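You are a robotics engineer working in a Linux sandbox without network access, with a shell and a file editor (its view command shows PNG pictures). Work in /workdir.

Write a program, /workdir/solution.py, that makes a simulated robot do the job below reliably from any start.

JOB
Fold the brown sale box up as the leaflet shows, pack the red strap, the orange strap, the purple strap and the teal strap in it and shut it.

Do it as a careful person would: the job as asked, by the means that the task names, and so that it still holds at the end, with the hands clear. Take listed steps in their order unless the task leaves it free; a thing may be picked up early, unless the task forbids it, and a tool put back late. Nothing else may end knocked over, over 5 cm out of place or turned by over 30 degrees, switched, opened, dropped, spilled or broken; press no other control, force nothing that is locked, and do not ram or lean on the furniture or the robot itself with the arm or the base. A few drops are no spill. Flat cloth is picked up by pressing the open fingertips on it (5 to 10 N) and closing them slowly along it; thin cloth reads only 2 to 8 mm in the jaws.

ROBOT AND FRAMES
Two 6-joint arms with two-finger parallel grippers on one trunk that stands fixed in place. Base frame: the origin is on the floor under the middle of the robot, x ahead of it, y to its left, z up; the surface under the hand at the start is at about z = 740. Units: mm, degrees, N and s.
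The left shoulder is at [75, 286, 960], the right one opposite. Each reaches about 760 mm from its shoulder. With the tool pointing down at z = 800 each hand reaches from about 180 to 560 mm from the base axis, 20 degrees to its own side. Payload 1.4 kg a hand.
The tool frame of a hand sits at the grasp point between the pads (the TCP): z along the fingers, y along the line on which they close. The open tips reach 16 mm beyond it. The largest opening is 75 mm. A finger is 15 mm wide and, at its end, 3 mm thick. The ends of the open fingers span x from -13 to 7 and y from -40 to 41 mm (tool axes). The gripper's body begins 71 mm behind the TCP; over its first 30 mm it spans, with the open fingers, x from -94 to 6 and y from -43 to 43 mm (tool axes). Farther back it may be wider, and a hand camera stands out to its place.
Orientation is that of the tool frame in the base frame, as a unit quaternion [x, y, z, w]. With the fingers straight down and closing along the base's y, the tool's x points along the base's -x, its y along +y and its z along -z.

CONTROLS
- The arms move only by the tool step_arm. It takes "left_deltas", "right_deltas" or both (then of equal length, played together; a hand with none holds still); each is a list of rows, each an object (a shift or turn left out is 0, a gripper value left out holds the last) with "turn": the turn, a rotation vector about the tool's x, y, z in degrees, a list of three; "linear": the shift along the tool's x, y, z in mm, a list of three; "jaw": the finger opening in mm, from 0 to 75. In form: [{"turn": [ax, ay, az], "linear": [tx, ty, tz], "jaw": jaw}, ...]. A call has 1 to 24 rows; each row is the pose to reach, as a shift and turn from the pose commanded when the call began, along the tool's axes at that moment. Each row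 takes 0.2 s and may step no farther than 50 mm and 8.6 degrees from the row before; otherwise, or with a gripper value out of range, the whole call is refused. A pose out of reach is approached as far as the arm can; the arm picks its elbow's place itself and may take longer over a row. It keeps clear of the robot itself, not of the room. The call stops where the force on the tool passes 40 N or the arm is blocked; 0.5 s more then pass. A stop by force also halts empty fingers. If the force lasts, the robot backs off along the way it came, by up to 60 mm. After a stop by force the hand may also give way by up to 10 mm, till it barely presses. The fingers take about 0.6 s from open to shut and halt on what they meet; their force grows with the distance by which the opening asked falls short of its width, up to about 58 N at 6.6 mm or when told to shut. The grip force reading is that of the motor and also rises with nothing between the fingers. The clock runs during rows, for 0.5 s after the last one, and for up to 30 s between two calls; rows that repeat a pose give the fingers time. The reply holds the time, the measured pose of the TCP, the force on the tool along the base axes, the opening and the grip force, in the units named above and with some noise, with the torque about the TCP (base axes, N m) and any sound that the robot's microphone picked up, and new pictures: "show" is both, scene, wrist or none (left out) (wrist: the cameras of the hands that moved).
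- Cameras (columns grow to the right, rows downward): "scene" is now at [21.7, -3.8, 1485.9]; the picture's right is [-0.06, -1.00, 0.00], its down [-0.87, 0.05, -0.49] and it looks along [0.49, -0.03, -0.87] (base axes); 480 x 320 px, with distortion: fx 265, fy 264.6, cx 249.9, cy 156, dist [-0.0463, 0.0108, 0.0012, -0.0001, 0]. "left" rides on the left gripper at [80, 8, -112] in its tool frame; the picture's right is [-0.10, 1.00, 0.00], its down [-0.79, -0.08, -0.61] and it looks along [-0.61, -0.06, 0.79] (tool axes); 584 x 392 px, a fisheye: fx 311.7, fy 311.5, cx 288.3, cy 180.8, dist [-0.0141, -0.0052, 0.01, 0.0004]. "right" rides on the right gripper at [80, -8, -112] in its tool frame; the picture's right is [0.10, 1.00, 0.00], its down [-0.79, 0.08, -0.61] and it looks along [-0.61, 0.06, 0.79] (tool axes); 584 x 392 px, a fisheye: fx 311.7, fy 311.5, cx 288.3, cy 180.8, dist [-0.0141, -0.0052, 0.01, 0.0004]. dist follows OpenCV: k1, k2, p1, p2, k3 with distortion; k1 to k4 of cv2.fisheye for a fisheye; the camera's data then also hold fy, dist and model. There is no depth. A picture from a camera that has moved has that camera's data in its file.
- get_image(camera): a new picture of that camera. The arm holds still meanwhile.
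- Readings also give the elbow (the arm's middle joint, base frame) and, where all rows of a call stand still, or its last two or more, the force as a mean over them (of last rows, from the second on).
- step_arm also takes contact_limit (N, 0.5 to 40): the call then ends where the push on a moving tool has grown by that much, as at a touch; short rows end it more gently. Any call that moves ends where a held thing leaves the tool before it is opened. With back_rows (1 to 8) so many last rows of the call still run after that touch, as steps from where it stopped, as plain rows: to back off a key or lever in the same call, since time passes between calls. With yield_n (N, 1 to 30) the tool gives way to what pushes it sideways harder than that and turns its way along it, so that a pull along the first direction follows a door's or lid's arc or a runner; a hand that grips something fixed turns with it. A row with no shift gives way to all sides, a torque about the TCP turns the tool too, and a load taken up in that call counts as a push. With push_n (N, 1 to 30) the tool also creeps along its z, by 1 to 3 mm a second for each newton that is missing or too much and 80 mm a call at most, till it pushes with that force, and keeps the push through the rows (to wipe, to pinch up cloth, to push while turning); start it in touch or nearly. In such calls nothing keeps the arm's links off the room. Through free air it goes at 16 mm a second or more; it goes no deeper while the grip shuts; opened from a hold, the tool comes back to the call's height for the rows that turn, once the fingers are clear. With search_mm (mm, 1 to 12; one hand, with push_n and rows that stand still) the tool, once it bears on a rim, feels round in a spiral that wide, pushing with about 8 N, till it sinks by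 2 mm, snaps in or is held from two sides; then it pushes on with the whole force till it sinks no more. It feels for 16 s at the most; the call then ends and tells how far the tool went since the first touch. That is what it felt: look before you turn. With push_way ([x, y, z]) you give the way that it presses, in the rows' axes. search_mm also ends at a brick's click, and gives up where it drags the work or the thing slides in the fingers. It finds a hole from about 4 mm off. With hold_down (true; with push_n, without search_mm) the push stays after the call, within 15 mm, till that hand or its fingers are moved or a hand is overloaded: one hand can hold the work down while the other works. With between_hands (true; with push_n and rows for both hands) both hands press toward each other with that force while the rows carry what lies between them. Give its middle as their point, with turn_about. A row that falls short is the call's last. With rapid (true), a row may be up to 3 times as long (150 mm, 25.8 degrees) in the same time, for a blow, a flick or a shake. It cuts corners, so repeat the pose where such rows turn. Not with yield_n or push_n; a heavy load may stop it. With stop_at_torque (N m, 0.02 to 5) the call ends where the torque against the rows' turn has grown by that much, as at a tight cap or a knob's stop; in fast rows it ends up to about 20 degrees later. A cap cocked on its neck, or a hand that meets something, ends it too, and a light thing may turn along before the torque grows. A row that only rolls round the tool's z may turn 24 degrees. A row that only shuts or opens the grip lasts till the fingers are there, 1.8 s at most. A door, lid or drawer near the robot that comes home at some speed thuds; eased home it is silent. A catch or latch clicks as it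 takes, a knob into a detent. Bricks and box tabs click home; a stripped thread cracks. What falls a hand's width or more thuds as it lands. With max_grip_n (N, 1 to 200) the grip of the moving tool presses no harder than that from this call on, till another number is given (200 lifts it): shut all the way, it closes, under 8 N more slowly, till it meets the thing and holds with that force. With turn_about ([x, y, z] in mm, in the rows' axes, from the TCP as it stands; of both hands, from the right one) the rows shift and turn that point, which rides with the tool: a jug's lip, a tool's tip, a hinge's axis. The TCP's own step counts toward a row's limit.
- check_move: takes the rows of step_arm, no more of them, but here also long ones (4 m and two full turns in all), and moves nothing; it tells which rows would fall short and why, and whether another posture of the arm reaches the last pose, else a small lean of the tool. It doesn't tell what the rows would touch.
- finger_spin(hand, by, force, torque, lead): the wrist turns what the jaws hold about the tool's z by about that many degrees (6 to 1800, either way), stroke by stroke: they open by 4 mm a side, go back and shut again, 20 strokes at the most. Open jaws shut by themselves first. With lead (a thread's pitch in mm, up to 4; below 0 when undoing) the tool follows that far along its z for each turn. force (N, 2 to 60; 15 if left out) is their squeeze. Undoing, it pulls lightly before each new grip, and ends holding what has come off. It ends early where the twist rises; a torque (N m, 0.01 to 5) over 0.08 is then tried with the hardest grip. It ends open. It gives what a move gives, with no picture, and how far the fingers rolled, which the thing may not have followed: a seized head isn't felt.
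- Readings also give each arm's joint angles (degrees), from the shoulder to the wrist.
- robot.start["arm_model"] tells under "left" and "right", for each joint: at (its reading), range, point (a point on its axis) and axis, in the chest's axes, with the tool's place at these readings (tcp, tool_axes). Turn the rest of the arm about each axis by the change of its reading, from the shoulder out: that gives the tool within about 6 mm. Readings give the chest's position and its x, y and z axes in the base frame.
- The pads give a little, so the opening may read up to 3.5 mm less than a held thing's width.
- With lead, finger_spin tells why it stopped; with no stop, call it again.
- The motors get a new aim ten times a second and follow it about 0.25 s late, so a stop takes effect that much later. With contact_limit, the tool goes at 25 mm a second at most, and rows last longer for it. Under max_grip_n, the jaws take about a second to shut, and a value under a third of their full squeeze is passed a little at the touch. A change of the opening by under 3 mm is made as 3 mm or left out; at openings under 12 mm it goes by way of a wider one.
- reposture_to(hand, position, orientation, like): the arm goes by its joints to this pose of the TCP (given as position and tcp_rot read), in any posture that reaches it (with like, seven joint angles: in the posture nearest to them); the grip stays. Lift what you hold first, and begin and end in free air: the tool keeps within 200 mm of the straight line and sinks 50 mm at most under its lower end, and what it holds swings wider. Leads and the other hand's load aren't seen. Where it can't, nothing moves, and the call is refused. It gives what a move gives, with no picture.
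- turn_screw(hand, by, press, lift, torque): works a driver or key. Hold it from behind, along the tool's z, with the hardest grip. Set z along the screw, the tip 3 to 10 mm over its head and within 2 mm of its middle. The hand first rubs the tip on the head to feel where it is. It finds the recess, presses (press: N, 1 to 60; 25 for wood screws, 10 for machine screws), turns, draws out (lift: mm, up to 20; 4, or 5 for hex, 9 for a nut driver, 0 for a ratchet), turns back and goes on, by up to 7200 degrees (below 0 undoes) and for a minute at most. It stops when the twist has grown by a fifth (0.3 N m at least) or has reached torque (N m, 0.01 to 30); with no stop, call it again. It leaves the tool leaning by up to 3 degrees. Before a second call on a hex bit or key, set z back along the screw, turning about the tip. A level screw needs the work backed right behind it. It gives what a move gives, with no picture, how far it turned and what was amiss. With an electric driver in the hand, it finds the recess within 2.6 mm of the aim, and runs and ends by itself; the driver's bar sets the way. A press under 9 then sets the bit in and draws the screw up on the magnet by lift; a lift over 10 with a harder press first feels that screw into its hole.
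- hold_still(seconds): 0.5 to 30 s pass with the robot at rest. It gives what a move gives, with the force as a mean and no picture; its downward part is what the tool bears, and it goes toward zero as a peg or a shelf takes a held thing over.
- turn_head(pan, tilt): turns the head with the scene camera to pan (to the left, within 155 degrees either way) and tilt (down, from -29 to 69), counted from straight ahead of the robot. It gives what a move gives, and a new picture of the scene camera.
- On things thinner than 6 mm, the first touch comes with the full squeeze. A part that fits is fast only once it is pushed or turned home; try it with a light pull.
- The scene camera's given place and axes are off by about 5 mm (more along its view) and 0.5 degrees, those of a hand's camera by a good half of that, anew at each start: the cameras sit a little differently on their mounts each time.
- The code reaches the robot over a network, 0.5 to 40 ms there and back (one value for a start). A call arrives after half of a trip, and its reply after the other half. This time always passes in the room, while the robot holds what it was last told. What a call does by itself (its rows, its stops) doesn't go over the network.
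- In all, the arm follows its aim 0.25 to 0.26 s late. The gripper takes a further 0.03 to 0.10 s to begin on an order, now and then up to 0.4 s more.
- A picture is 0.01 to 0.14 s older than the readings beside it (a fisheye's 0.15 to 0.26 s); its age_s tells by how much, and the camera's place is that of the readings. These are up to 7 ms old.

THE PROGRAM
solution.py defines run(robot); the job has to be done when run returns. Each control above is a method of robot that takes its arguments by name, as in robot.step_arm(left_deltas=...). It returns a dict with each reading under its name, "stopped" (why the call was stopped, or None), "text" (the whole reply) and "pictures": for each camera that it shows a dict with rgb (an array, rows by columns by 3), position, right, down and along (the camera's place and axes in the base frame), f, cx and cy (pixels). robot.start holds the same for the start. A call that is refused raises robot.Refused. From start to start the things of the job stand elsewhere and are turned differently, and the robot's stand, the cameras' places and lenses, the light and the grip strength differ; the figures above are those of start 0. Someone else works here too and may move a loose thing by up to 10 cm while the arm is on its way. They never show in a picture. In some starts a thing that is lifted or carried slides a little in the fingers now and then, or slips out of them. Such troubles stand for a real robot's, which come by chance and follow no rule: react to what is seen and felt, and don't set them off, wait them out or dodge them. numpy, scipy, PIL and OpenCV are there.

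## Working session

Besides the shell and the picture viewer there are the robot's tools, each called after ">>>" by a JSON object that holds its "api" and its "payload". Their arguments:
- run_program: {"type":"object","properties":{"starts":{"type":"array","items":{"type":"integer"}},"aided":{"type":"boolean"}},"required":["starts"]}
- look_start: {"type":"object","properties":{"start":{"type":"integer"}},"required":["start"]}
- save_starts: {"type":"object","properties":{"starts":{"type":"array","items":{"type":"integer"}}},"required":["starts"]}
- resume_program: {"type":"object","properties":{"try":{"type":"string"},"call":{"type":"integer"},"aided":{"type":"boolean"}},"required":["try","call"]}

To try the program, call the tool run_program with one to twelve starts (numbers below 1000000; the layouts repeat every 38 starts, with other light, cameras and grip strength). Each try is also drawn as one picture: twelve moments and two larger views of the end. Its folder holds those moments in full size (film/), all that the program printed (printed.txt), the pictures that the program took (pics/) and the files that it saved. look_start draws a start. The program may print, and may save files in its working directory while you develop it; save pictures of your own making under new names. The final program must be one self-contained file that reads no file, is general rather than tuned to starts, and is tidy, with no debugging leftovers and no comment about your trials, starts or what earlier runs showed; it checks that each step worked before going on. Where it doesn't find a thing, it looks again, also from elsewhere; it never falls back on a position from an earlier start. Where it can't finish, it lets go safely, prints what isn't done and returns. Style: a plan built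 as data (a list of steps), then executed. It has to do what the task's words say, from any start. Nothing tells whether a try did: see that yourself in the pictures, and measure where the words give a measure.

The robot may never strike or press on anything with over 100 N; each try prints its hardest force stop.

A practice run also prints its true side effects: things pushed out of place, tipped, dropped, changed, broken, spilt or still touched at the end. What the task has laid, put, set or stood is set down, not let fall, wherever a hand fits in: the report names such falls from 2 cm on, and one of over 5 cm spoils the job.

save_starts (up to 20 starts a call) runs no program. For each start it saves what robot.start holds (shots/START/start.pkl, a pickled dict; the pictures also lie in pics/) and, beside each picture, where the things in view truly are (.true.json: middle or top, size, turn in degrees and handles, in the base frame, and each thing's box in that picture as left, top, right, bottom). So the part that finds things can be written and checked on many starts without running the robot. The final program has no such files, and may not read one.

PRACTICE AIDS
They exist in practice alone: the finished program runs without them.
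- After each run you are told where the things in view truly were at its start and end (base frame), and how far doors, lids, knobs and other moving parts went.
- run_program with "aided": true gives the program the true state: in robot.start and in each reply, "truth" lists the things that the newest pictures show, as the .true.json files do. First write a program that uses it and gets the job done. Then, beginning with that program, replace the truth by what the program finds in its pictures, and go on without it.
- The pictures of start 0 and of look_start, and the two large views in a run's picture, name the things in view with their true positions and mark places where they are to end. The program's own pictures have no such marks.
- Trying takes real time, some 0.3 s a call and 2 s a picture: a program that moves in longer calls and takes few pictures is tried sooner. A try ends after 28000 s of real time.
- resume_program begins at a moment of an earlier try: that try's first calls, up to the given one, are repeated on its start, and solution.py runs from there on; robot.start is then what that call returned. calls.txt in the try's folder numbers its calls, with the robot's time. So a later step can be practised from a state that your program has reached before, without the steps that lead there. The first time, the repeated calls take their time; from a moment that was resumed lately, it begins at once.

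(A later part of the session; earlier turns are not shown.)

```bash
cd /workdir && cat src/d_view.py src/e_world.py
```

```text
class Picture:
    """One camera picture with its lens."""

    def __init__(self, data, hand=None):
        self.data, self.rgb, self.hand = data, np.asarray(data['rgb'], np.float32), hand and hand.name
        axes = np.array([data['right'], data['down'], data['along']], float).T
        self.pose = frame(expm(logm(axes)), data['position'])
        self.own = np.zeros(self.rgb.shape[:2], np.uint8)
        if hand:
            self.q, self.jaw, self.on_tool = hand.q, hand.width, inv(hand.reading) @ self.pose
            finger = vec((7, 0, 16), (7, 3, 16), (-5, 0, 16), (7, 30, -55), (-45, 0, -55), (7, 30, -72), (7, 0, -72))
            body = [(x, y, z) for x in (8, -30) for y in (-60, -30, 0, 30, 60) for z in (-63, -120)]
            for part in [body] + [(finger + Y * self.jaw / 2) * (1, side, 1) for side in (-1, 1)]:
                pixels = self.project(apply(inv(self.on_tool), part)).astype(np.int32)
                cv2.fillConvexPoly(self.own, cv2.convexHull(pixels), 1)
            self.own = cv2.dilate(self.own, np.ones((9, 9)))
        smooth = cv2.GaussianBlur(self.rgb, (0, 0), .7)
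        self.light = smooth.mean(2)
        self.brown = (smooth[..., 0] - smooth[..., 2]) / (self.light + 10)

    def project(self, P):
        """Pixels of points given in the camera's own axes."""
        c, k = self.data, self.data['dist']
        x, y, z = np.moveaxis(P, -1, 0)
        if c['model'] == 'fisheye':
            r = np.hypot(x, y) + 1e-9
            t = np.arctan2(r, z)
            scale = t * np.polyval([k[3], k[2], k[1], k[0], 1], t * t) / r
            u, v = x * scale, y * scale
        else:
            a, b = x / np.maximum(z, 1), y / np.maximum(z, 1)
            r2 = np.minimum(a * a + b * b, 2.5)
            scale = np.polyval([k[4], k[1], k[0], 1], r2)
            u = a * scale + 2 * k[2] * a * b + k[3] * (r2 + 2 * a * a)
            v = b * scale + k[2] * (r2 + 2 * b * b) + 2 * k[3] * a * b
        return np.stack([c['cx'] + c['f'] * u, c['cy'] + c['fy'] * v], -1)

    def sample(self, layer, uv, outside=np.nan):
        return map_coordinates(layer, [uv[..., 1], uv[..., 0]], order=1, cval=outside)

    def finger_end(self, guess):
        """Pixel of the dark fingertip that stands out upward near the guess, or None."""
        u, v = np.round(guess).astype(int)
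        patch = self.rgb[v - 22:v + 34, u - 30:u + 31].mean(2)
        dark, clear = np.percentile(patch[-8:], 10), np.median(patch[:8])
        if clear < 1.5 * dark:
            return None
        _, labels = cv2.connectedComponents((patch < .65 * dark + .35 * clear).astype(np.uint8))
        finger = labels == labels[-3, patch[-3].argmin()]
        top = np.flatnonzero(finger.any(1))[0]
        if not 4 < top < 44:
            return None
        middle = int(np.flatnonzero(finger[top + 2]).mean())
        if not 8 < middle < 52:
            return None
        end = patch[top - 4:top + 7, middle - 8:middle + 9]
        dark, clear = np.sort(end[-2:].ravel())[:4].mean(), np.median(end[:2])
        cover = np.clip(1.4 * (clear - end) / (clear - dark) - .2, 0, 1)
        row = np.interp(3, np.maximum.accumulate(cover.sum(1)), np.arange(11))
        band = cover[int(row) + 1:int(row) + 4].sum(0)
        if not 9 < band.sum() < 27:
            return None
        return vec(u - 38 + middle + band @ np.arange(17) / band.sum(), v - 26 + top + row)

    def card_edges(self, pixels, normals, reach):
        """Looks along each normal for the step from card to background.  Returns how far off it
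        lies, where one was found, and where neither the frame nor a gripper is in the way."""
        far = np.ceil(reach.max(initial=3))
        steps = np.arange(-far - 4, far + 4.1, .5)
        lines = pixels[:, None] + normals[:, None] * steps[:, None]
        brown, light = self.sample(self.brown, lines), self.sample(self.light, lines)
        drop = brown[:, 4:-12] - brown[:, 12:-4]
        usable = (light[:, 16:] > .5 * light[:, :-16]) & np.isfinite(drop) & (np.abs(steps[8:-8]) <= reach[:, None])
        drop = np.where(usable, drop, -1)
        rows, best = np.arange(len(pixels)), (drop - .002 * np.abs(steps[8:-8])).argmax(1)
        edge = brown[rows[:, None], best[:, None] + np.arange(17)]
        inside, outside = edge[:, :3].mean(1), edge[:, -3:].mean(1)
        part = np.clip((edge[:, 2:-2] - outside[:, None]) / (inside - outside + 1e-9)[:, None], 0, 1).sum(1)
        miss = steps[best + 2] + .5 * (part - .5)
        free = self.sample(self.own, pixels, 1) == 0
        found = free & (drop[rows, best] > .2) & (inside - outside > .2) & np.isfinite(miss)
        card = np.median(light[rows, best][found]) if found.any() else 100
        middle = len(steps) // 2
        return miss, found, found | free & (light[:, middle - 8:middle + 9].min(1) > .55 * card)


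class World:
    """What is known of the box and of the robot's own errors, as one Kalman filter."""
    BOX, SCENE = slice(0, 3), slice(27, 33)
    OFFSET = {'left': slice(3, 9), 'right': slice(9, 15)}
    REST = {'left': slice(15, 21), 'right': slice(21, 27)}
    CREASE = {name: 32 + k for k, name in enumerate(NAMES) if k}
    REST_SPREAD = vec(1.2, 1.2, 1.2, .004, .004, .004)
    TABLE = 740.

    def __init__(self, start):
        self.chain = {hand: Chain(start, hand) for hand in HANDS}
        self.mount = {hand: np.zeros(6) for hand in HANDS}
        self.seen_at = {hand: np.zeros(6) for hand in HANDS}
        self.x = np.zeros(32 + len(NAMES))
        offsets = np.radians([1, 1, 1.5, 2.5, 2, 2])
        self.P = np.diag(np.r_[30, 30, .1, offsets, offsets, self.REST_SPREAD, self.REST_SPREAD,
                               5, 5, 8, .01, .01, .01, [.003] * (len(NAMES) - 1)] ** 2)

    def box(self, x=None):
        x = self.x if x is None else x
        return frame(expm(Z * x[2]), (x[0], x[1], self.TABLE))

    def angles(self, x=None):
        x = self.x if x is None else x
        return {name: np.degrees(x[i]) for name, i in self.CREASE.items()}

    def tool(self, hand, q, x=None):
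        """True pose of the tool at joint readings q."""
        x = self.x if x is None else x
        return nudge(self.chain[hand].forward(q + x[self.OFFSET[hand]])[0], x[self.REST[hand]])

    def joints(self, hand, T, q=None):
        """Joint readings that truly put the tool at T, and the room left to the limits."""
        offset = self.x[self.OFFSET[hand]]
        q, room = self.chain[hand].solve(nudge(T, -self.x[self.REST[hand]]), None if q is None else q + offset, offset)
        return q - offset, room

    def loosen(self, shift=3., turn=1.5):
        self.P[self.BOX, self.BOX] += np.diag(vec(shift, shift, np.radians(turn)) ** 2)

    def expect(self, name, angle, spread):
        i = self.CREASE[name]
        self.P[i], self.P[:, i] = 0, 0
        self.x[i], self.P[i, i] = np.radians(angle), np.radians(spread) ** 2

    def camera(self, view, x=None):
        """True pose of a view's camera, the point about which its errors turn it, and how it
        moves with the filter's state."""
        x = self.x if x is None else x
        follows = np.zeros((6, len(x)))
        if view.hand is None:
            follows[:, self.SCENE] = np.eye(6)
            pose = nudge(view.pose, x[self.SCENE])
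            return pose, pose[:3, 3], follows
        follows[:, self.OFFSET[view.hand]] = self.chain[view.hand].forward(view.q + x[self.OFFSET[view.hand]])[1]
        follows[:, self.REST[view.hand]] = np.eye(6)
        T = self.tool(view.hand, view.q, x)
        return T @ nudge(view.on_tool, self.mount[view.hand]), T[:3, 3], follows

    def calibrate_mount(self, views):
        """Places a hand's camera on its tool by where the open fingertips show in its pictures."""
        ends = [vec(6.3, side * (views[0].jaw / 2 + 1.7), 15) for side in (-1, 1)]
        pixels = lambda d: views[0].project(apply(inv(nudge(views[0].on_tool, np.r_[d, 0, 0, 0])), ends))
        found = [[p for p in (view.finger_end(guess) for view in views) if p is not None] for guess in pixels([0] * 3)]
        if all(found):
            found, d = np.array([np.median(f, 0) for f in found]), np.zeros(3)
            for _ in range(3):
                J = np.array([(pixels(d + step) - pixels(d)).ravel() for step in np.eye(3)]).T
                d += np.linalg.solve(J.T @ J + .02 * np.eye(3), J.T @ (found - pixels(d)).ravel() - .02 * d)
            self.mount[views[0].hand][:3] = d

    def rim(self, view, x):
        """The marks on the box's outline against the background: places, outward ways, numbers."""
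        box, panels = self.box(x), placed(self.angles(x))
        eye = apply(inv(box), self.camera(view, x)[0][:3, 3])
        T = np.array([panels[name] for name in NAMES])[MARK_PANEL]
        P = np.einsum('nij,nj->ni', T[:, :3, :3], MARKS) + T[:, :3, 3]
        out, up = np.einsum('nij,nj->ni', T[:, :3, :3], MARK_OUT), T[:, :3, 2]
        across = unit(np.cross(np.cross(up, out), P - eye))
        across *= np.sign((across * out).sum(1))[:, None]
        P += up * (CARD / 2 * np.sign((across * up).sum(1)))[:, None]
        step = across * np.linalg.norm(P - eye, axis=1)[:, None]
        free = (first_hit(panels, eye, np.r_[P + .004 * step, P + .02 * step])[0] < 0).reshape(2, -1).all(0)
        return apply(box, P[free]), across[free] @ box[:3, :3].T, np.flatnonzero(free)

    def slopes(self, view, x, P, marks, normals):
        """How the marks move along their normals in the picture with the filter's state."""
        camera, centre, follows = self.camera(view, x)
        pixels = lambda P: (view.project(apply(inv(camera), P)) * normals).sum(1)
        now = pixels(P)
        g = np.array([(pixels(P + .1 * axis) - now) / .1 for axis in np.eye(3)]).T
        box, panels = self.box(x), placed(self.angles(x))
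        J = -np.c_[g, np.cross(P - centre, g)] @ follows
        J[:, :2], J[:, 2] = g[:, :2], np.cross(P - box[:3, 3], g)[:, 2]
        for name, i in self.CREASE.items():
            _, crease, way, _ = PANELS[name]
            T = box @ panels[name]
            moves = np.isin(MARK_PANEL[marks], [NAMES.index(n) for n in family(name)])
            J[:, i] = moves * (np.cross(P - apply(T, (*crease, CARD / 2)), g) @ T[:3, :3] @ np.cross(way, Z))
        return now, J

    def age(self, hand, q):
        """The part of an arm's error that the joint offsets leave over fades as the arm moves."""
        keep, i = np.exp(-np.linalg.norm(q - self.seen_at[hand]) / .5), self.REST[hand]
        self.x[i] *= keep
        self.P[i] *= keep
        self.P[:, i] *= keep
        self.P[i, i] += (1 - keep ** 2) * np.diag(self.REST_SPREAD ** 2)
        self.seen_at[hand] = q

    def touch(self, hand, q, point, height, spread=.4):
        """Takes in that this point of the tool is at this height over the table."""
        self.age(hand, q)
        T, H = self.tool(hand, q), np.zeros(len(self.x))
        H[self.REST[hand]] = np.r_[Z, np.cross(T[:3, :3] @ point, Z)]
        H[self.OFFSET[hand]] = H[self.REST[hand]] @ self.chain[hand].forward(q + self.x[self.OFFSET[hand]])[1]
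        gain = self.P @ H / (H @ self.P @ H + spread ** 2)
        self.x += gain * (self.TABLE + height - apply(T, point)[2])
        self.P -= np.outer(gain, H @ self.P)

    def fit(self, view, x):
        """Best state for this view, searched from x; its covariance; the marks that agree."""
        known, spread = np.linalg.inv(self.P), self.P
        for most in (36, 24, 14, 8, 5, 3, 3):
            P, across, marks = self.rim(view, x)
            to_camera = inv(self.camera(view, x)[0])
            pixels = view.project(apply(to_camera, P))
            normals = unit(view.project(apply(to_camera, P + across)) - pixels)
            now, J = self.slopes(view, x, P, marks, normals)
            reach = np.clip(2 + 3 * np.sqrt(np.einsum('ij,jk,ik->i', J, self.P, J)), 3, most)
            miss, found, open_view = view.card_edges(pixels, normals, reach)
            J, miss, reach, step = J[found], miss[found], reach[found], np.zeros(len(x))
            for tight in (1.5, 2.5, 4, 5):
                weight = 1 / (1 + ((miss - J @ step) / np.maximum(.8, reach / tight)) ** 2) / np.maximum(1, reach / 4) ** 2
                spread = np.linalg.inv(known + J.T @ (J * weight[:, None]))
                step = spread @ (J.T @ (weight * miss) - known @ (x - self.x))
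            x = x + step
        good = np.abs(miss - J @ step) < 1.5
        return x, spread, marks[found][good], marks[open_view]

    def update(self, view):
        """Takes a view in; returns the share of the box's outline that showed where it should."""
        if view.hand:
            self.age(view.hand, view.q)
        x, spread, good, tried = self.fit(view, self.x)
        share = len(good) / max(len(tried), 30)
        if share > .5:
            self.x, self.P = x, (spread + spread.T) / 2
        return share
```

```bash
cd /workdir && cat src/f_hand.py src/x_dev.py
```

```text
class Trouble(Exception):
    """A step that did not work."""


class Aim:
    """Where a fingertip is to be and how the tool is to stand, the opening, and the force with
    which the tip is to press.  finger: -1 or 1 for the tip on that side of the tool's y, 0 for
    the point between the tips.  span: the opening that the jaws will truly have, if it differs."""

    def __init__(self, tip, R, jaw, finger=0, push=(0, 0, 0), span=None, speed=200):
        self.tip, self.R, self.jaw, self.push, self.speed = vec(*tip), R, jaw, vec(*push), speed
        self.point = vec(1.2 - np.clip(35 * R[2, 0], -5.2, 5.2), finger * (jaw if span is None else span) / 2, 16)

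    def pose(self, within):
        return within @ frame(self.R, self.tip - self.R @ self.point)


class Hand:
    """Moves one arm to true poses: its joint offsets, friction and softness are made up for."""
    LAG = np.radians([.22, .9, .55, .55, .48, .42])
    STIFF = vec(80, 80, 80, 10, 10, 10) * 1000

    def __init__(self, robot, world, name):
        self.robot, self.world, self.name, self.chain = robot, world, name, world.chain[name]
        self.read(robot.start)
        self.jaw = 75.
        self.restart()

    def read(self, reply):
        get = lambda key: reply[f'{self.name}_{key}']
        self.reading = frame(Rotation.from_quat(get('tcp_rot')).as_matrix(), get('position'))
        self.q = self.chain.solve(self.reading, np.radians(get('joint angles'))[Chain.JOINTS], np.full(6, -1.))[0]
        self.width, self.force, self.torque = get('grip_width'), vec(*get('force')), 1000 * vec(*get('torque'))

    def restart(self):
        self.goal, self.lag, self.load, self.push = self.q, np.zeros(6), np.zeros(6), np.zeros(3)
        self.command(self.q)

    def command(self, q):
        """Rows count from the last command, which is unknown at the start and after a stop: this sets it."""
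        T = self.chain.forward(q)[0]
        self.read(self.robot.reposture_to(
            hand=self.name, position=T[:3, 3].tolist(), orientation=Rotation.from_matrix(T[:3, :3]).as_quat().tolist(),
            like=np.insert(np.degrees(q), 2, 0).tolist()))
        self.sent = q

    def pose(self):
        return self.world.tool(self.name, self.q)

    def rows(self, aims, within):
        """Joint commands and openings that lead through the aims."""
        rows = []
        for aim in aims:
            start, end = self.world.tool(self.name, self.goal), aim.pose(within)
            a, b, turn = apply(start, aim.point), apply(end, aim.point), gap(end, start)[3:]
            first, change = self.push, within[:3, :3] @ aim.push - self.push
            count = int(np.ceil(max(1, 5 * np.linalg.norm(b - a) / aim.speed, np.linalg.norm(change) / 8,
                                    np.degrees(np.linalg.norm(turn)) / min(7, aim.speed / 10))))
            for part in np.arange(1, count + 1) / count:
                R = expm(turn * part) @ start[:3, :3]
                q, room = self.world.joints(self.name, frame(R, a + (b - a) * part - R @ aim.point), self.goal)
                if room < -8:
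                    self.goal, self.push = self.sent - self.lag - self.load, first
                    raise Trouble(f'the {self.name} hand does not reach that far')
                self.push = first + change * part
                load = self.chain.forward(q)[1].T @ np.r_[self.push, np.cross(R @ aim.point, self.push)] / self.STIFF
                self.lag = np.clip(self.lag + 3 * (q + load - self.goal - self.load), -self.LAG, self.LAG)
                self.goal, self.load, self.jaw = q, load, aim.jaw
                rows.append((q + load + self.lag, self.jaw))
        return rows

    def room(self, aims, within=None):
        """Degrees that the joints have to spare at the worst of these aims."""
        within, q, least = self.world.box() if within is None else within, None, np.inf
        for aim in aims:
            q, room = self.world.joints(self.name, aim.pose(within), q)
            least = min(least, room)
        return least

    def go(self, *aims, within=None, rest=3, **options):
        jaw, rows = self.jaw, self.rows(aims, self.world.box() if within is None else within)
        rows += rows[-1:] * max(rest, rows[-1][1] != ([(0, jaw)] + rows)[-2][1])
        jaws = [jaw] + [row[1] for row in rows]
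        return play({self: [(q, jaw) for (q, _), jaw in zip(rows, jaws)]}, **options)

    def settle(self, good=1., tries=2):
        """Works off what friction has left of the way to the goal."""
        for _ in range(tries):
            J, short, lag = self.chain.forward(self.q)[1], self.goal - self.q, self.sent - self.q
            if np.linalg.norm(J[:3] @ short) < good:
                break
            way, matters = np.sign(short), np.abs(short) * np.linalg.norm(J[:3], axis=0) > .4
            self.lag = np.where(matters, way * np.maximum(way * lag, .8 * self.LAG), lag - short)
            play({self: [(self.goal + self.lag, self.jaw)] * 3})

    def view(self):
        return Picture(self.robot.get_image(camera=self.name)['pictures'][self.name], self)


def play(rows, **options):
    """Sends joint commands for one hand or both; returns why they were cut short, or None.  Card
    that slides out from between the fingers does not count as a reason."""
    rows = {hand: list(commands) for hand, commands in rows.items()}
    while any(rows.values()):
        deltas, sent, taken = {}, {hand: hand.sent for hand in rows}, []
        for _ in range(24):
            whole = True
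            for hand, commands in rows.items():
                q, jaw = commands[0] if commands else (sent[hand], hand.jaw)
                d = gap(hand.chain.forward(q)[0], hand.chain.forward(sent[hand])[0])
                parts = int(max(np.linalg.norm(d[:3]) / 48, np.degrees(np.linalg.norm(d[3:])) / 8.3)) + 1
                sent[hand], whole = sent[hand] + (q - sent[hand]) / parts, whole and parts == 1
                D = inv(hand.chain.forward(hand.sent)[0]) @ hand.chain.forward(sent[hand])[0]
                deltas.setdefault(hand.name + '_deltas', []).append(
                    dict(linear=D[:3, 3].tolist(), turn=np.degrees(logm(D[:3, :3])).tolist(), jaw=float(jaw)))
            taken.append(rows)
            rows = {hand: commands[whole:] for hand, commands in rows.items()}
            if not any(rows.values()):
                break
        reply = hand.robot.step_arm(**deltas, **options)
        cut = reply['stopped'] or next((line for line in reply['text'].split('\n') if 'out of reach' in line), None)
        slid = cut and re.search(r'row (\d+).*held thing left', cut)
        if slid:
            rows = taken[min(int(slid[1]), len(taken)) - 1]
        for hand, commands in rows.items():
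            hand.read(reply)
            hand.sent = sent[hand]
            if slid:
                hand.command(commands[0][0] if commands else sent[hand])
            elif cut:
                hand.restart()
        if cut and not slid:
            return cut
    return None

import pickle
np.set_printoptions(precision=1,suppress=True,linewidth=200)
TN={'left side':'side-','right side':'side+','left front ear':'front ear-','right front ear':'front ear+','left back ear':'back ear-','right back ear':'back ear+','front wall':'front','wall top':'top','inner wall':'inner','back wall':'back','lid':'lid','left lid wing':'wing-','right lid wing':'wing+','lid flap':'flap'}
SH=dict(zip(TN.values(),'S- S+ FE- FE+ BE- BE+ F T I B L W- W+ FL'.split()))
class Spy:
    def __init__(s,robot):
        s.r=robot; s.bad=0; s.start=robot.start; s.Refused=robot.Refused; s.ang={}; s.box=None; s.n=0; s.note(robot.start); s.shown={}; s.things={}
    def note(s,r):
        for t in r.get('truth',[]):
            n=t['name'][15:]
            if t['name']=='brown sale box': s.box=t
            elif n in TN and 'now' in t: s.ang[TN[n]]=t['now']
        for l in r.get('text','').split('\n'):
            if any(w in l for w in ('reach','sound','heard','click','thud','crack')): print('   !!',l.replace('out of reach, approached as far as the arm can','OOR')[:130])
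        if r.get('stopped'): print('   !! stop',r['stopped'][:110])
        if 'out of reach' in r.get('text',''):
            s.bad+=1
            if s.bad>1: raise Trouble('blocked')
    def __getattr__(s,k):
        def f(**kw):
            r=getattr(s.r,k)(**kw); s.n+=1; s.note(r); s.last=r; return r
        return f
    def news(s):
        o=' '.join('%s %.0f'%(SH[k],v) for k,v in s.ang.items() if abs(v-s.shown.get(k,0))>.9); s.shown.update({k:v for k,v in s.ang.items() if abs(v-s.shown.get(k,0))>.9})
        return o+(' tilt%d'%s.box['tilt'] if s.box['tilt'] else '')
class Dev:
    def __init__(s,robot,state=None):
        old=pickle.load(open(state,'rb')) if isinstance(state,str) else state
        if old: robot.start.update({k:v for k,v in old['start'].items() if k not in robot.start})
        s.r=Spy(robot); s.w=World(robot.start); s.views=[]
        cmd=Hand.command
        if old and old.get('v'): Hand.command=lambda h,q:None
        s.L,s.R=[Hand(s.r,s.w,h) for h in HANDS]; Hand.command=cmd; s.r.n0=s.r.n
        if old:
            s.w.__dict__.update(old['w']); s.r.n+=old['n']; s.r.ang={**old['ang'],**s.r.ang}; s.r.box=s.r.box or old['box']
            for h in (s.L,s.R): h.__dict__.update(old[h.name] if old.get('v') else dict(jaw=old[h.name]['jaw']))
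        else: s.w.x[:3]=*s.r.box['centre'][:2],np.radians(s.r.box['yaw'])
        s.off=old.get('off',inv(s.truebox())@s.w.box()) if old else np.eye(4)
    def mark(s,tag):
        st=dict(v=1,start={k:s.r.start[k] for k in ('arm_model','chest axes','chest position')},w={k:v for k,v in s.w.__dict__.items() if k!='chain'},off=s.off,n=s.r.n,ang=s.r.ang,box=s.r.box)
        for h in (s.L,s.R): st[h.name]={k:getattr(h,k) for k in ('goal','sent','lag','load','push','jaw')}
        pickle.dump(st,open('state_%s.pkl'%tag,'wb')); print('== mark',tag,'call',s.r.n)
    def truebox(s): b=s.r.box; return frame(rot(Z,b['yaw']),(*b['centre'][:2],740))
    def log(s,h,tag='',finger=0):
        B=s.truebox()@s.off; p=apply(inv(B)@h.pose(),(0,finger*h.width/2,16)); d=inv(s.w.box())@B
        print('%s %s tip %s F%s w%.0f g%.0f | box%+.0f%+.0f%+.0f° %s'%(tag,h.name[0],p,(B[:3,:3].T@h.force).round(0),h.width,s.r.last.get(h.name+'_grasp_force',0),d[0,3],d[1,3],np.degrees(logm(d[:3,:3])[2]),s.r.news()))
    def look(s,h=None,v=None,quiet=False):
        v=v or (h.view() if h else Picture(s.r.get_image(camera='scene')['pictures']['scene']))
        B=s.truebox()@s.off; d=inv(s.w.box())@B
        if np.linalg.norm(d[:2,3])>4 or abs(logm(d[:3,:3])[2])>.03: s.w.x[:3]=*B[:2,3],logm(B[:3,:3])[2]
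        s.w.loosen()
        for k,a in s.r.ang.items(): s.w.expect(k,a,.5)
        sh=s.w.update(v); s.views.append((v.data,v.hand,s.w.camera(v)[0],s.w.box(),s.w.angles()))
        s.off=inv(s.truebox())@s.w.box(); d=inv(s.off)
        if not quiet or sh<.45: print('  look',v.hand,'%.2f'%sh,'box',s.w.x[:2],'%.1f'%np.degrees(s.w.x[2]),'err',d[:2,3],'%.1f'%np.degrees(logm(d[:3,:3])[2]),s.r.news())
    def park(s,h):
        sg=1 if h.name=='left' else -1
        p=apply(h.pose(),(0,0,16))
        if p[2]<860: h.go(Aim((p[0],p[1],870),h.pose()[:3,:3],h.jaw),within=np.eye(4),rest=0)
        h.go(Aim((270,sg*330,960),tool(-sg*20),75),within=np.eye(4),rest=0)
    def init(s):
        for h in (s.L,s.R): s.park(h)
        s.look(quiet=True); o=s.w.box()[:3,3]
        for h,sg in ((s.L,-1),(s.R,1)):
            vs=[]
            for p,R in (((-30,-sg*110,140),tool(0,0,0)),((-20,-sg*70,90),tool(sg*80,sg*60,15)),((0,-sg*90,90),tool(-sg*40,sg*30,20))):
                h.go(Aim(o+p,R,75),within=np.eye(4)); vs.append(h.view())
            s.w.calibrate_mount(vs)
            for v in vs: s.look(v=v,quiet=True)
            print(h.name,'mount',s.w.mount[h.name][:3],'off',np.degrees(s.w.x[World.OFFSET[h.name]]))
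            s.park(h)
    def done(s): pickle.dump(s.views,open('views.pkl','wb'))

def run(robot):
    D=Dev(robot,STATE)
    try: go(D,D.L,D.R)
    except Trouble as t: print('TROUBLE',t)
    D.done()
```

```bash
cd /workdir && cat src/x_ops.py; cat e.py
```

```text
cos=lambda a:np.cos(np.radians(a)); sin=lambda a:np.sin(np.radians(a))
def stroke(D,h,name,c,n,L,R0,goal=160,rest=None,press=23,roll=30,flat=25,dwell=20,grip=11):
    rho=D.r.ang.get(name,0) if rest is None else rest
    d=min(70.5-L*cos(rho)-(2 if rho>20 else 0),54); f=-int(np.sign(R0[:,1]@n)); axis=np.cross(n,Z); Rt=lambda a:rot(axis,a)@R0
    p=c-d*n+CARD*Z; F=-press*Z; hover=max(45,L*sin(rho)+22); th0=-4.3 if rho<8 else -1 if rho<20 else 0
    def rep(a):
        t=apply(inv(D.truebox()@D.off)@h.pose(),(0,f*h.width/2,16)); G=h.force@D.w.box()[:3,:3]
        return ' |%d w%.0f x%.0f z%.1f F%.0f,%.0f g%.0f %s'%(a,h.width,(c-t)@n,t[2],G@n,G[2],D.r.last[h.name+'_grasp_force'],D.r.news())
    def width(th,phi):
        if phi<90+th: return d*cos(th)+L*cos(phi-th)+1.4*sin(phi-th)-1.4*sin(th)
        return (d*sin(phi)+1.4+1.4*cos(phi))/sin(phi-th)
    early=6*(rho>=55)
    h.go(Aim(p+early*n+hover*Z,Rt(th0),75,f)); D.look(h,quiet=True); out=name
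    h.go(Aim(p+early*n+(L*sin(rho)+9)*Z,Rt(th0),75,f,speed=80)); h.settle(1,3)
    if early: h.go(Aim(p+early*n+(L*sin(rho)-15)*Z,Rt(th0),75,f,speed=80),rest=0)
    if rho>8: h.go(Aim(p+6*Z,Rt(th0),75,f,speed=80)); h.settle()
    h.go(Aim(p,Rt(th0),75,f,speed=30),*[Aim(p,Rt(th0),75,f,F*k) for k in (.3,.55,.75,.9,1)],rest=1); out+=' d%d'%d+rep(th0)
    if rho<55:
        s0=L*sin(rho)+2*(rho<8); phi=lambda th:th+np.degrees(np.arcsin(min(1,(s0+d*sin(th))/L)))
        w0=d+L*cos(rho)-2
        h.go(Aim(p,Rt(th0),L+3 if rho<8 else w0-6,f,F,span=w0),max_grip_n=grip,rest=3); out+=rep(th0)
        if rho<30: d=h.width+1.5-L*cos(rho); p[:2]=tipof(D,h,Aim(p,R0,h.width,f).point)[:2]
        path=[(th,min(h.width,width(th,phi(th))-2)) for th in (th0+2,3,6,10,15,20,25,roll)]
        h.go(*[Aim(p,Rt(th),np.clip(w-5,0,75),f,F,span=w,speed=30 if th<11 else 50) for th,w in path],rest=1,max_grip_n=grip); out+=rep(roll); a=roll
        if phi(roll)-roll>48 and goal>90:
            end=min(90+roll+np.degrees(np.arcsin((d*cos(roll)-7)/L)),goal)
            ws=np.linspace(h.width,width(roll,end),int((h.width-width(roll,end))/3.1)+1)[1:]
            for part in np.array_split(ws,2): h.go(*[Aim(p,Rt(roll),w,f,F) for w in part],rest=2,max_grip_n=30); out+=rep(end)
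        h.go(*[Aim(p,Rt(roll),x,f,F) for x in np.linspace(min(75,h.width+4),75,4)],Aim(p,Rt(0),75,f,F*.5),Aim(p+max(hover,L+18)*Z,Rt(0),75,f,speed=120),rest=1)
    else:
        r=min(d-14,.72*L); F=F*.9
        def on(g):
            u,z=d+r*cos(g)+1.4*sin(g),r*sin(g)-1.4*cos(g)-1.4
            return np.degrees(np.arctan2(z,u)),min(75,np.hypot(u,z))
        path=[*zip(np.linspace(0,on(100)[0],6)[1:],np.linspace(75,on(100)[1],6)[1:]),*[on(g) for g in (112,124,136,146,154)]]
        h.go(*[Aim(p,Rt(a),w,f,F,speed=70) for a,w in path],rest=2,max_grip_n=25); a,w=path[-1]; out+=rep(154)
        tip=lambda g:c+n*(r*cos(g)+1.4*sin(g))+Z*(1.4+r*sin(g)-1.4*cos(g))
        h.go(*[Aim(tip(154+(goal-154)*k),Rt(a+(3-a)*k),w,-f,-Z*np.interp(k,(0,1),(16,flat))) for k in np.linspace(0,1,6)[1:]],rest=dwell,max_grip_n=60); out+=rep(goal)
        h.go(Aim(tip(142),Rt(3),w,-f,speed=60),*[Aim(tip(g),Rt(3),w+(75-w)*k,-f,speed=100) for g,k in ((120,.5),(95,1),(65,1))],Aim(tip(65)+(L+20-tip(65)[2])*Z,Rt(3),75,-f,speed=120),rest=1)
    print(out,'| rest',D.r.news())

def crease(D,h,name,c,n,L,R0,goal,want,**k):
    for i in range(7):
        if D.r.ang.get(name,0)>=want: return
        stroke(D,h,name,c,n,L,R0,goal,**k)

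def hold(D,h,p,R,force=12,jaw=75):
    h.go(Aim(vec(*p,90),R,jaw)); D.look(h,quiet=True); h.go(Aim(vec(*p,8),R,jaw,speed=100)); h.settle(2)
    h.go(Aim(vec(*p,CARD),R,jaw,speed=30),Aim(vec(*p,CARD),R,jaw,0,-force*Z),rest=1)
def unhold(D,h,z=90):
    T=inv(D.w.box())@h.pose(); p=apply(T,(0,0,16)); h.go(Aim(vec(p[0],p[1],z),T[:3,:3],h.jaw,speed=100),rest=0)



def outward(D,h,p):
    d=D.w.box()[:3,:3].T@(apply(D.w.box(),p)-h.chain.points[0]); return np.degrees(np.arctan2(d[1],d[0]))

cos=lambda a:np.cos(np.radians(a)); sin=lambda a:np.sin(np.radians(a))
def ear(D,h,s,e,end=158):
    lean=max(0,42/np.tan(np.radians(D.r.ang['side+' if s>0 else 'side-'])))
    def aim(x,y,z,w,f,speed): return Aim(vec(s*(SIDE+x),e*(EAR+y),z)-(6.5-Aim(Z,R,0).point[0])*R[:,0],R,np.clip(w,0,75),f*s*int(np.sign(R[0,1])),speed=speed)
    def first(a,z=10,speed=70): return aim(np.interp(a,(0,30),(lean,0))-44*sin(a)+1.4*cos(a),44*cos(a)+1.4*sin(a),z,65,1,speed)
    def second(a,z=28,speed=70,y=0):
        off=np.interp(a,(135,155),(lean,1)); x=off-46*sin(a)+np.interp(a,(45,90,135),(5.5,2,-1.4))
        return aim(x,y or 46*cos(a)+1.4*sin(a),z,(off+np.interp(a,(30,80,130,150),(7,16,16,1.5))-x)/abs(R[0,1]),-1,speed)
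    rest=D.r.ang[('back' if e>0 else 'front')+' ear'+('+' if s>0 else '-')]
    for tilt,az in [(t,a) for t in (0,10,20,30) for a in (85,78,71,64)]:
        R=tool(e*az,-e*90,tilt); a0=rest-14-.7*(90-az)*(s*e<0)
        if h.room([first(a0,70),first(95),second(20),second(end),second(60,70)])>4: break
    h.go(first(a0,70,200)); D.look(h,quiet=True); h.go(first(a0,10,100),rest=0)
    out='ear t%d az%d'%(tilt,az)
    for a in (40,98):
        h.go(*[first(x) for x in np.linspace(a0,a,int((a-a0)/12)+2)[1:]],rest=1); out+=' | %d %s'%(a,D.r.news()); a0=a
    h.go(first(65,15,100),first(35,25,100),aim(-20,66,28,65,1,150),second(20,y=66,speed=150),second(20),rest=0); a0=20; out+=' | r %s'%D.r.news()
    for a in (80,130,end):
        h.go(*[second(x) for x in np.linspace(a0,a,int((a-a0)/12)+2)[1:]],rest=4 if a==end else 0,max_grip_n=25); out+=' | %d w%.0f %s'%(a,h.width,D.r.news()); a0=a
    h.go(second(145),second(130),second(110),second(85),second(65),second(65,70,150)); D.log(h,out+' |')
def front(D,h):
    def aim(y,z,t,w=0,speed=70): return Aim((0,y,z),tool(0,90,t),w,1,speed=speed)
    h.go(aim(-212,50,40,speed=200)); D.look(h,quiet=True); h.go(aim(-208,8,45)); h.settle(); h.go(aim(-200,3,45),aim(-182,3,45),rest=0); D.log(h,'in',1)
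    h.go(*[aim(-FRONT-np.interp(a,(0,30),(92,85))*cos(a),1.4+87*sin(a),np.interp(a,(30,105),(45,25))) for a in (8,15,25,40,55,70,85,97)],rest=1); D.log(h,'arc',1)
    def over(G):
        T=np.interp(G,(45,105,180),(28,88,90)); F=np.interp(G,(45,70),(88,92)); r=31
        _,y,z=apply(placed(dict(front=F,top=T,inner=G-T))['inner'],(0,-INNER-r,0)); t=np.interp(G,(50,125),(22,0))
        return aim(y+np.interp(G,(45,90),(-3,0)),z,t,np.clip((y+FRONT+np.interp(G,(90,115),(6,0)))/cos(t),0,75))
    for A in ((55,70),(85,100),(115,130),(145,160),(170,180)):
        h.go(*[over(G) for G in A],rest=2,max_grip_n=25); D.log(h,'top%d'%A[-1],1)
    h.go(Aim((0,-83.3,18),tool(0),0,0),rest=4,max_grip_n=30); D.log(h,'pinch',1)
    h.go(Aim((0,-83.3,18),tool(0),40,0),rest=3); D.log(h,'open',1)
    h.go(Aim((0,-83.3,90),tool(0),40,0)); D.log(h,'up',1)

def tipof(D,h,point): return apply(inv(D.w.box())@h.pose(),point)
def flatten(D,h,name,c,n,L,az,goal=151,dwell=10):
    rho=D.r.ang[name]; r=L-12
    def A(a,up=0,push=(0,0,0),speed=70): return Aim(c+n*(r*cos(a)+4*sin(a))+Z*(1.4+r*sin(a)-1.4*cos(a)+up),R,0,0,push,speed=speed)
    def angle():
        t=tipof(D,h,A(goal).point)-c; u,z=t@n-3,t[2]-1.4
        return np.degrees(np.arctan2(z,u)+1.4/np.hypot(u,z))
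    for tilt in (0,8,16,24,32):
        R=tool(az,outward(D,h,c),tilt)
        if h.room([A(rho-25,45),A(goal)])>5: break
    h.go(A(rho-25,45,speed=200)); D.look(h,quiet=True); h.go(*[A(a) for a in np.linspace(rho-25,138,7)],A(goal,0,-n*4-Z*4),rest=2); out='flat t%d '%tilt
    for force in range(8,33,3):
        out+='|%.0f %s'%(angle(),D.r.news())
        if angle()>goal-1.5: break
        h.go(A(goal,0,-n*5-Z*force),rest=1)
    play({h:[(h.sent,0)]*dwell}); out+=' |%.0f %s %s'%(angle(),D.r.news(),h.force)
    h.go(A(goal-5),*[A(a,speed=100) for a in (125,105,85,65)],A(65,40,speed=150),rest=1); D.log(h,out+' |')

def lift(D,h,c,n,L,R0,tau=6,push=10,down=5,upto=40,tag=''):
    f=int(np.sign(R0[:,1]@n)); R=rot(np.cross(n,Z),-tau)@R0
    def A(a,F=push,dn=0,out=0,up=0,speed=25):
        u=n*cos(a)+Z*sin(a)
        return Aim(c+u*(L+out)+Z*(3*sin(tau)+up),R,75,f,-u*F-Z*dn+(Z*cos(a)-n*sin(a))*min(a,8)/4*(F>0),speed=speed)
    h.go(A(0,0,0,8,45,200)); D.look(h,quiet=True); h.go(A(0,0,0,7,4,100)); h.settle()
    def rep(t):
        p=tipof(D,h,A(0).point)-c; return ' |%s r%.0f z%.1f F%.0f,%.0f %s'%(t,np.hypot(p@n,p[2])-L,p[2],h.force@D.w.box()[:3,:3]@n,h.force[2],D.r.news())
    h.go(A(0,0,down,6),A(0,down,down,3),A(0,down+3,down),A(0,push,down),A(0,push,down/2),rest=1); out=tag+rep('in')
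    h.go(*[A(a*49/L) for a in (0,2,4,7,10,14)],rest=0); out+=rep(14)
    h.go(*[A(a,speed=50) for a in np.linspace(20*49/L,upto,4)],rest=1); out+=rep(upto)
    h.go(A(upto,0,0,0,0,50),A(upto*.6,0,0,8,0,100),A(upto,0,0,14,40,150),rest=0); D.log(h,out+' |')

def lift2(D,h,upto=60,tau=6):
    R=rot(np.cross(-Y,Z),-tau)@tool(0); f=-1
    def A(G,F,dn=0,out=0,up=0,speed=25):
        fr=min(G*.27,12); inn=min(G*.3,13)
        p=apply(placed(dict(front=fr,top=G-fr-inn,inner=inn))['inner'],(0,-INNER_EDGE,0)); u=unit(p-vec(0,-FRONT,0))
        return Aim(p-out*Y+Z*(3*sin(tau)+up),R,75,f,-u*F-Z*dn+np.cross(u,X)*min(G,8)/4*(F>0),speed=speed)
    h.go(A(0,0,0,8,45,200)); D.look(h,quiet=True); h.go(A(0,0,0,7,4,100)); h.settle()
    h.go(A(0,0,5,6),A(0,5,5,3),A(0,8,5),A(0,10,5),A(0,10,2.5),rest=1); D.log(h,'in',f)
    h.go(*[A(G,10) for G in (0,2,4,7,10,14,20,28)],rest=0); D.log(h,'28',f)
    h.go(*[A(G,F,speed=50) for G,F in zip(np.linspace(38,upto+25,5),(9,7,5,4,3))],rest=4); D.log(h,'top',f)
    h.go(A(upto+25,0,0,0,0,50),A(upto*.6,0,0,10,0,100),A(upto*.6,0,0,20,0,150),rest=0); D.log(h,'off',f)

def upright(D,h,s,y=-30,az=90):
    c=vec(s*SIDE,y,0); n=s*X
    def A(x,z,speed=70): return Aim(c+n*(x+4.4)+Z*z,R,0,0,speed=speed)
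    for tilt in (0,8,16,24,32):
        R=tool(az,outward(D,h,c),tilt)
        if h.room([A(16,80),A(-4,40)])>5: break
    h.go(A(16,80,200),A(16,40,100),A(-4,40,40),rest=2); o=D.r.news()
    h.go(A(10,40,40),A(10,80,150),rest=0); D.log(h,'upright t%d %s |'%(tilt,o))
def front(D,h):
    def aim(y,z,t,w=0,speed=70,push=(0,0,0)): return Aim((0,y,z),tool(0,90,t),w,1,push,speed=speed)
    h.go(aim(-212,50,40,speed=200)); D.look(h,quiet=True); h.go(aim(-208,8,45)); h.settle(); h.go(aim(-200,3,45),aim(-180,3,45),rest=0); D.log(h,'in',1)
    h.go(*[aim(-FRONT-np.interp(a,(0,30,85),(90,82,78))*cos(a),1.4+np.interp(a,(30,85),(82,78))*sin(a),np.interp(a,(30,105),(45,25))) for a in (8,15,25,40,55,70,85,97)],rest=1); D.log(h,'arc',1)
    def over(T,I,r,t,push=0):
        G=T+I; _,y,z=apply(placed(dict(front=91,top=T,inner=I))['inner'],(0,-INNER-r,0))
        return aim(y,z,t,np.clip((y+FRONT+np.interp(G,(90,115),(6,0)))/cos(t),0,75),40,push*(Y*cos(G)-Z*sin(G)))
    for A in (((22,20,24,25,2),(35,20,24,25,3),(50,20,25,22,3),(65,20,26,18,3)),((80,20,28,15,3),(88,25,32,10,3)),((90,35,36,5,3),(90,45,39,2,3)),((90,55,40,0,3),(90,62,40,0,3))):
        h.go(*[over(*a) for a in A],rest=2,max_grip_n=25); D.log(h,'top%d %d'%A[-1][:2],1)
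    D.mark('rolled')
    for g in (8,14,20,28,40):
        h.go(Aim((0,-88.1,13),tool(0),0,-1,span=0),rest=5,max_grip_n=g); D.log(h,'pinch%d'%g,1)
        if h.width<10: break
    h.view()
    h.go(Aim((0,-88.1,13),tool(0),30,-1,span=20),rest=3); D.log(h,'open',1)
    h.go(Aim((0,-83.3,110),tool(0),40,0)); D.log(h,'up',1)

def press_at(D,h,p,R,force=12,jaw=75):
    p=vec(*p); h.go(Aim(p+70*Z,R,jaw)); D.look(h,quiet=True); h.go(Aim(p+6*Z,R,jaw,speed=100)); h.settle(1.5)
    h.go(Aim(p,R,jaw,speed=30),Aim(p,R,jaw,0,-force*Z),rest=1)
def raise_lid(D,h,top=44):
    def A(a,up,jaw,speed=100):
        T=placed(dict(back=a*.8,lid=a*.25))['lid']; return Aim(apply(T,(0,FLAP-1.5,14+up)),T[:3,:3]@tool(0,0,30),jaw,speed=speed)
    h.go(A(0,60,75,200)); D.look(h,quiet=True); h.go(A(0,40,36)); h.go(A(0,0,36)); h.go(A(0,0,0),rest=5,max_grip_n=15); D.log(h,'grasp')
    for a in (top/2,top): h.go(*[A(x,0,0) for x in np.linspace(a-top/2,a,4)[1:]],rest=2); D.log(h,'a%d'%a)
    h.go(*[A(x,0,0) for x in np.linspace(top,22,4)[1:]],A(22,0,40),rest=3); h.go(A(22,50,40)); D.log(h,'off')
def push_lid(D,h,Gs,r=135,first=False):
    def A(G,out=0,speed=100):
        T=placed(dict(back=min(G,90),lid=max(G-90,0)))['lid']
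        return Aim(apply(T,(0,LID+r,-out)),rot(-X,np.interp(G,(45,90,160),(45,35,22)))@tool(0,0,10),0,-1,speed=speed)
    if first: h.go(Aim((0,340,200),tool(0,-90,20),0),Aim((0,335,45),tool(0,-90,45),0),rest=0)
    for G in Gs:
        h.go(*[A(g) for g in G],rest=2); D.log(h,'G%d'%G[-1])
        if np.linalg.norm(h.force)>11: D.look(); raise Trouble('jam')
def raise_lid(D,h,s=-1,top=68,t1=10):
    def A(a,up,jaw,speed=100):
        T=placed(dict(back=a,lid=0))['lid']; R=tool(-90,90,np.interp(a,(0,top),(-15,t1)))
        return Aim(apply(T,(s*(WING-.5),240,26))+R[:,2]*(12-up),R,jaw,speed=speed)
    h.go(A(0,60,75,200)); D.look(h,quiet=True); h.go(A(0,40,36)); h.go(A(0,0,36)); h.go(A(0,0,0),rest=5,max_grip_n=8); D.log(h,'grasp')
    a0=0
    for a in (35,top): h.go(*[A(x,0,0) for x in np.linspace(a0,a,4)[1:]],rest=2); D.look(quiet=True); D.log(h,'a%d'%a); a0=a
    h.go(*[A(x,0,0) for x in np.linspace(top,28,4)[1:]],A(28,0,40),rest=3); h.go(A(28,60,40)); D.log(h,'off')
def unbend(D,h,c,n,R0,to=30):
    d=35; r=31; f=-int(np.sign(R0[:,1]@n)); axis=np.cross(n,Z); Rt=lambda a:rot(axis,a)@R0; p=c-d*n+CARD*Z; F=-18*Z
    h.go(Aim(p+70*Z,Rt(0),16,f)); D.look(h,quiet=True); h.go(Aim(p+7*Z,Rt(0),16,f,speed=80)); h.settle()
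    h.go(Aim(p,Rt(0),16,f,speed=30),Aim(p,Rt(10),16,f,F),Aim(p,Rt(30),20,f,F),rest=1)
    def on(g):
        u,z=d+r*cos(g)-4*sin(g),r*sin(g); return min(30,np.degrees(np.arctan2(z,u))),min(75,np.hypot(u,z))
    h.go(*[Aim(p,Rt(a),w,f,F,speed=70) for a,w in map(on,np.linspace(100,to,9))],rest=5); D.log(h,'unbent',f)
    h.go(Aim(p,Rt(20),20,f,F),Aim(p,Rt(0),20,f),Aim(p+70*Z,Rt(0),20,f)); D.log(h,'rest',f)
def shut(D,L,R):
    unhold(D,R,120); press_at(D,R,(0,-82.5,53),tool(90,90,48),12); D.log(R,'hold')
    push_lid(D,L,((12,20,35,50,65,80,92),(105,120),(135,142),(152,),(160,),(166,),(172,)),r=140,first=True); D.mark('tucked')
    R.go(Aim((0,-88,58),tool(90,90,48),75,speed=50),Aim((0,-130,75),tool(90,90,48),75))
    push_lid(D,L,((176,180),),r=140)
    Rr=rot(-X,22)@tool(0,0,10)
    for F in (10,24):
        L.go(Aim((0,-62,52),Rr,0,-1,-F*Z)); D.log(L,'F%d'%F)
    R.view()
    L.go(Aim((0,-62,60),Rr,0,-1,speed=30)); D.log(L,'off')
    L.go(Aim((0,-53,170),Rr,0,-1,speed=60)); D.look(); D.log(L,'off')
def raise_lid(D,h,s=-1,top=68,t1=10):
    out=40.8*cos(D.r.ang['wing-'])
    def A(a,up,jaw,speed=100,dx=0):
        T=placed(dict(back=a,lid=0))['lid']; R=tool(-90,90,np.interp(a,(0,top),(-15,t1)))
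        return Aim(apply(T,(s*(WING-.5+dx),240,24))+R[:,2]*(12-up),R,jaw,speed=speed)
    h.go(A(0,60,75,200,out/2)); D.look(h,quiet=True); h.go(A(0,0,out+30,100,out/2)); h.go(A(0,0,0,30),rest=7,max_grip_n=15)
    for i in range(4):
        D.log(h,'grasp')
        if h.width<7: break
        h.go(A(0,0,0),rest=5)
    a0=0
    for a in (35,top): h.go(*[A(x,0,0) for x in np.linspace(a0,a,4)[1:]],rest=2); D.look(quiet=True); D.log(h,'a%d'%a); a0=a
    h.go(*[A(x,0,0) for x in np.linspace(top,28,4)[1:]],A(28,0,out+30,50,out/2),rest=3); h.go(A(28,70,out+30,100,out/2)); D.log(h,'off')
def shut(D,L,R):
    unhold(D,R,120); press_at(D,R,(15,-82.5,53),tool(90,90,48),20); D.log(R,'hold'); h=L
    def A(G,x,psi=30,push=0,speed=100,w=50,out=0):
        T=placed(dict(back=min(G,90),lid=max(G-90,0)))['lid']; t=np.interp(G,(45,120,170),(50,45,25))
        Rr=rot(-X,t)@rot(-Y,psi)@tool(-90); f=int(np.sign(Rr[0,1]))
        return Aim(apply(T,(x,LID+135,-out)),Rr,w,f,push*X,speed=speed)
    def lg(t): D.log(h,t,-int(np.sign(A(90,0).R[0,1])))
    P=[Aim((-60,330,200),A(20,0,0).R,50),Aim((-70,325,40),A(20,0,0).R,50)]+[A(G,-66,np.interp(G,(70,105),(0,30))) for G in (12,20,35,50,65,80,92,105,115)]
    print([int(h.room([a])) for a in P]); h.go(*P); lg('115'); D.look()
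    for x,p in ((-50,2),(-38,4),(-33,4)): h.go(A(115,x,push=p,speed=50)); lg('x%d'%x)
    D.look(); D.mark('winged')
    for G in (125,135,145,155):
        h.go(A(G-5,-33,push=4),A(G,-33,push=4)); lg('G%d'%G)
        if np.linalg.norm(h.force)>13: D.look(); raise Trouble('jam')
    h.go(A(155,-45),A(155,-40,10),A(155,-20,10,w=20)); lg('free'); D.look()
    for G in (162,168,173): h.go(A(G,-20,10,w=20)); lg('G%d'%G)
    D.mark('tucked')
    R.go(Aim((15,-88,58),tool(90,90,48),75,speed=50),Aim((15,-130,75),tool(90,90,48),75))
    h.go(A(177,-10,5,w=20),A(181,-10,5,w=20)); a=A(181,-10,5,w=20); a.push=-8*Z; h.go(a); lg('pressed')
    h.go(A(181,-10,5,w=20,out=8,speed=30)); lg('off'); h.go(A(181,-10,5,w=20,out=120)); D.look(); lg('off')
    for i in range(2): D.r.hold_still(seconds=15); D.look(); print(D.r.ang['lid'],D.r.ang['back'])
def go(D,L,R):
    press_at(D,R,(0,-30,CARD),tool(90,90,25),18,60)
    raise_lid(D,L); D.mark('lifted')
    if D.r.ang['back']<8: return
    shut(D,L,R)
```

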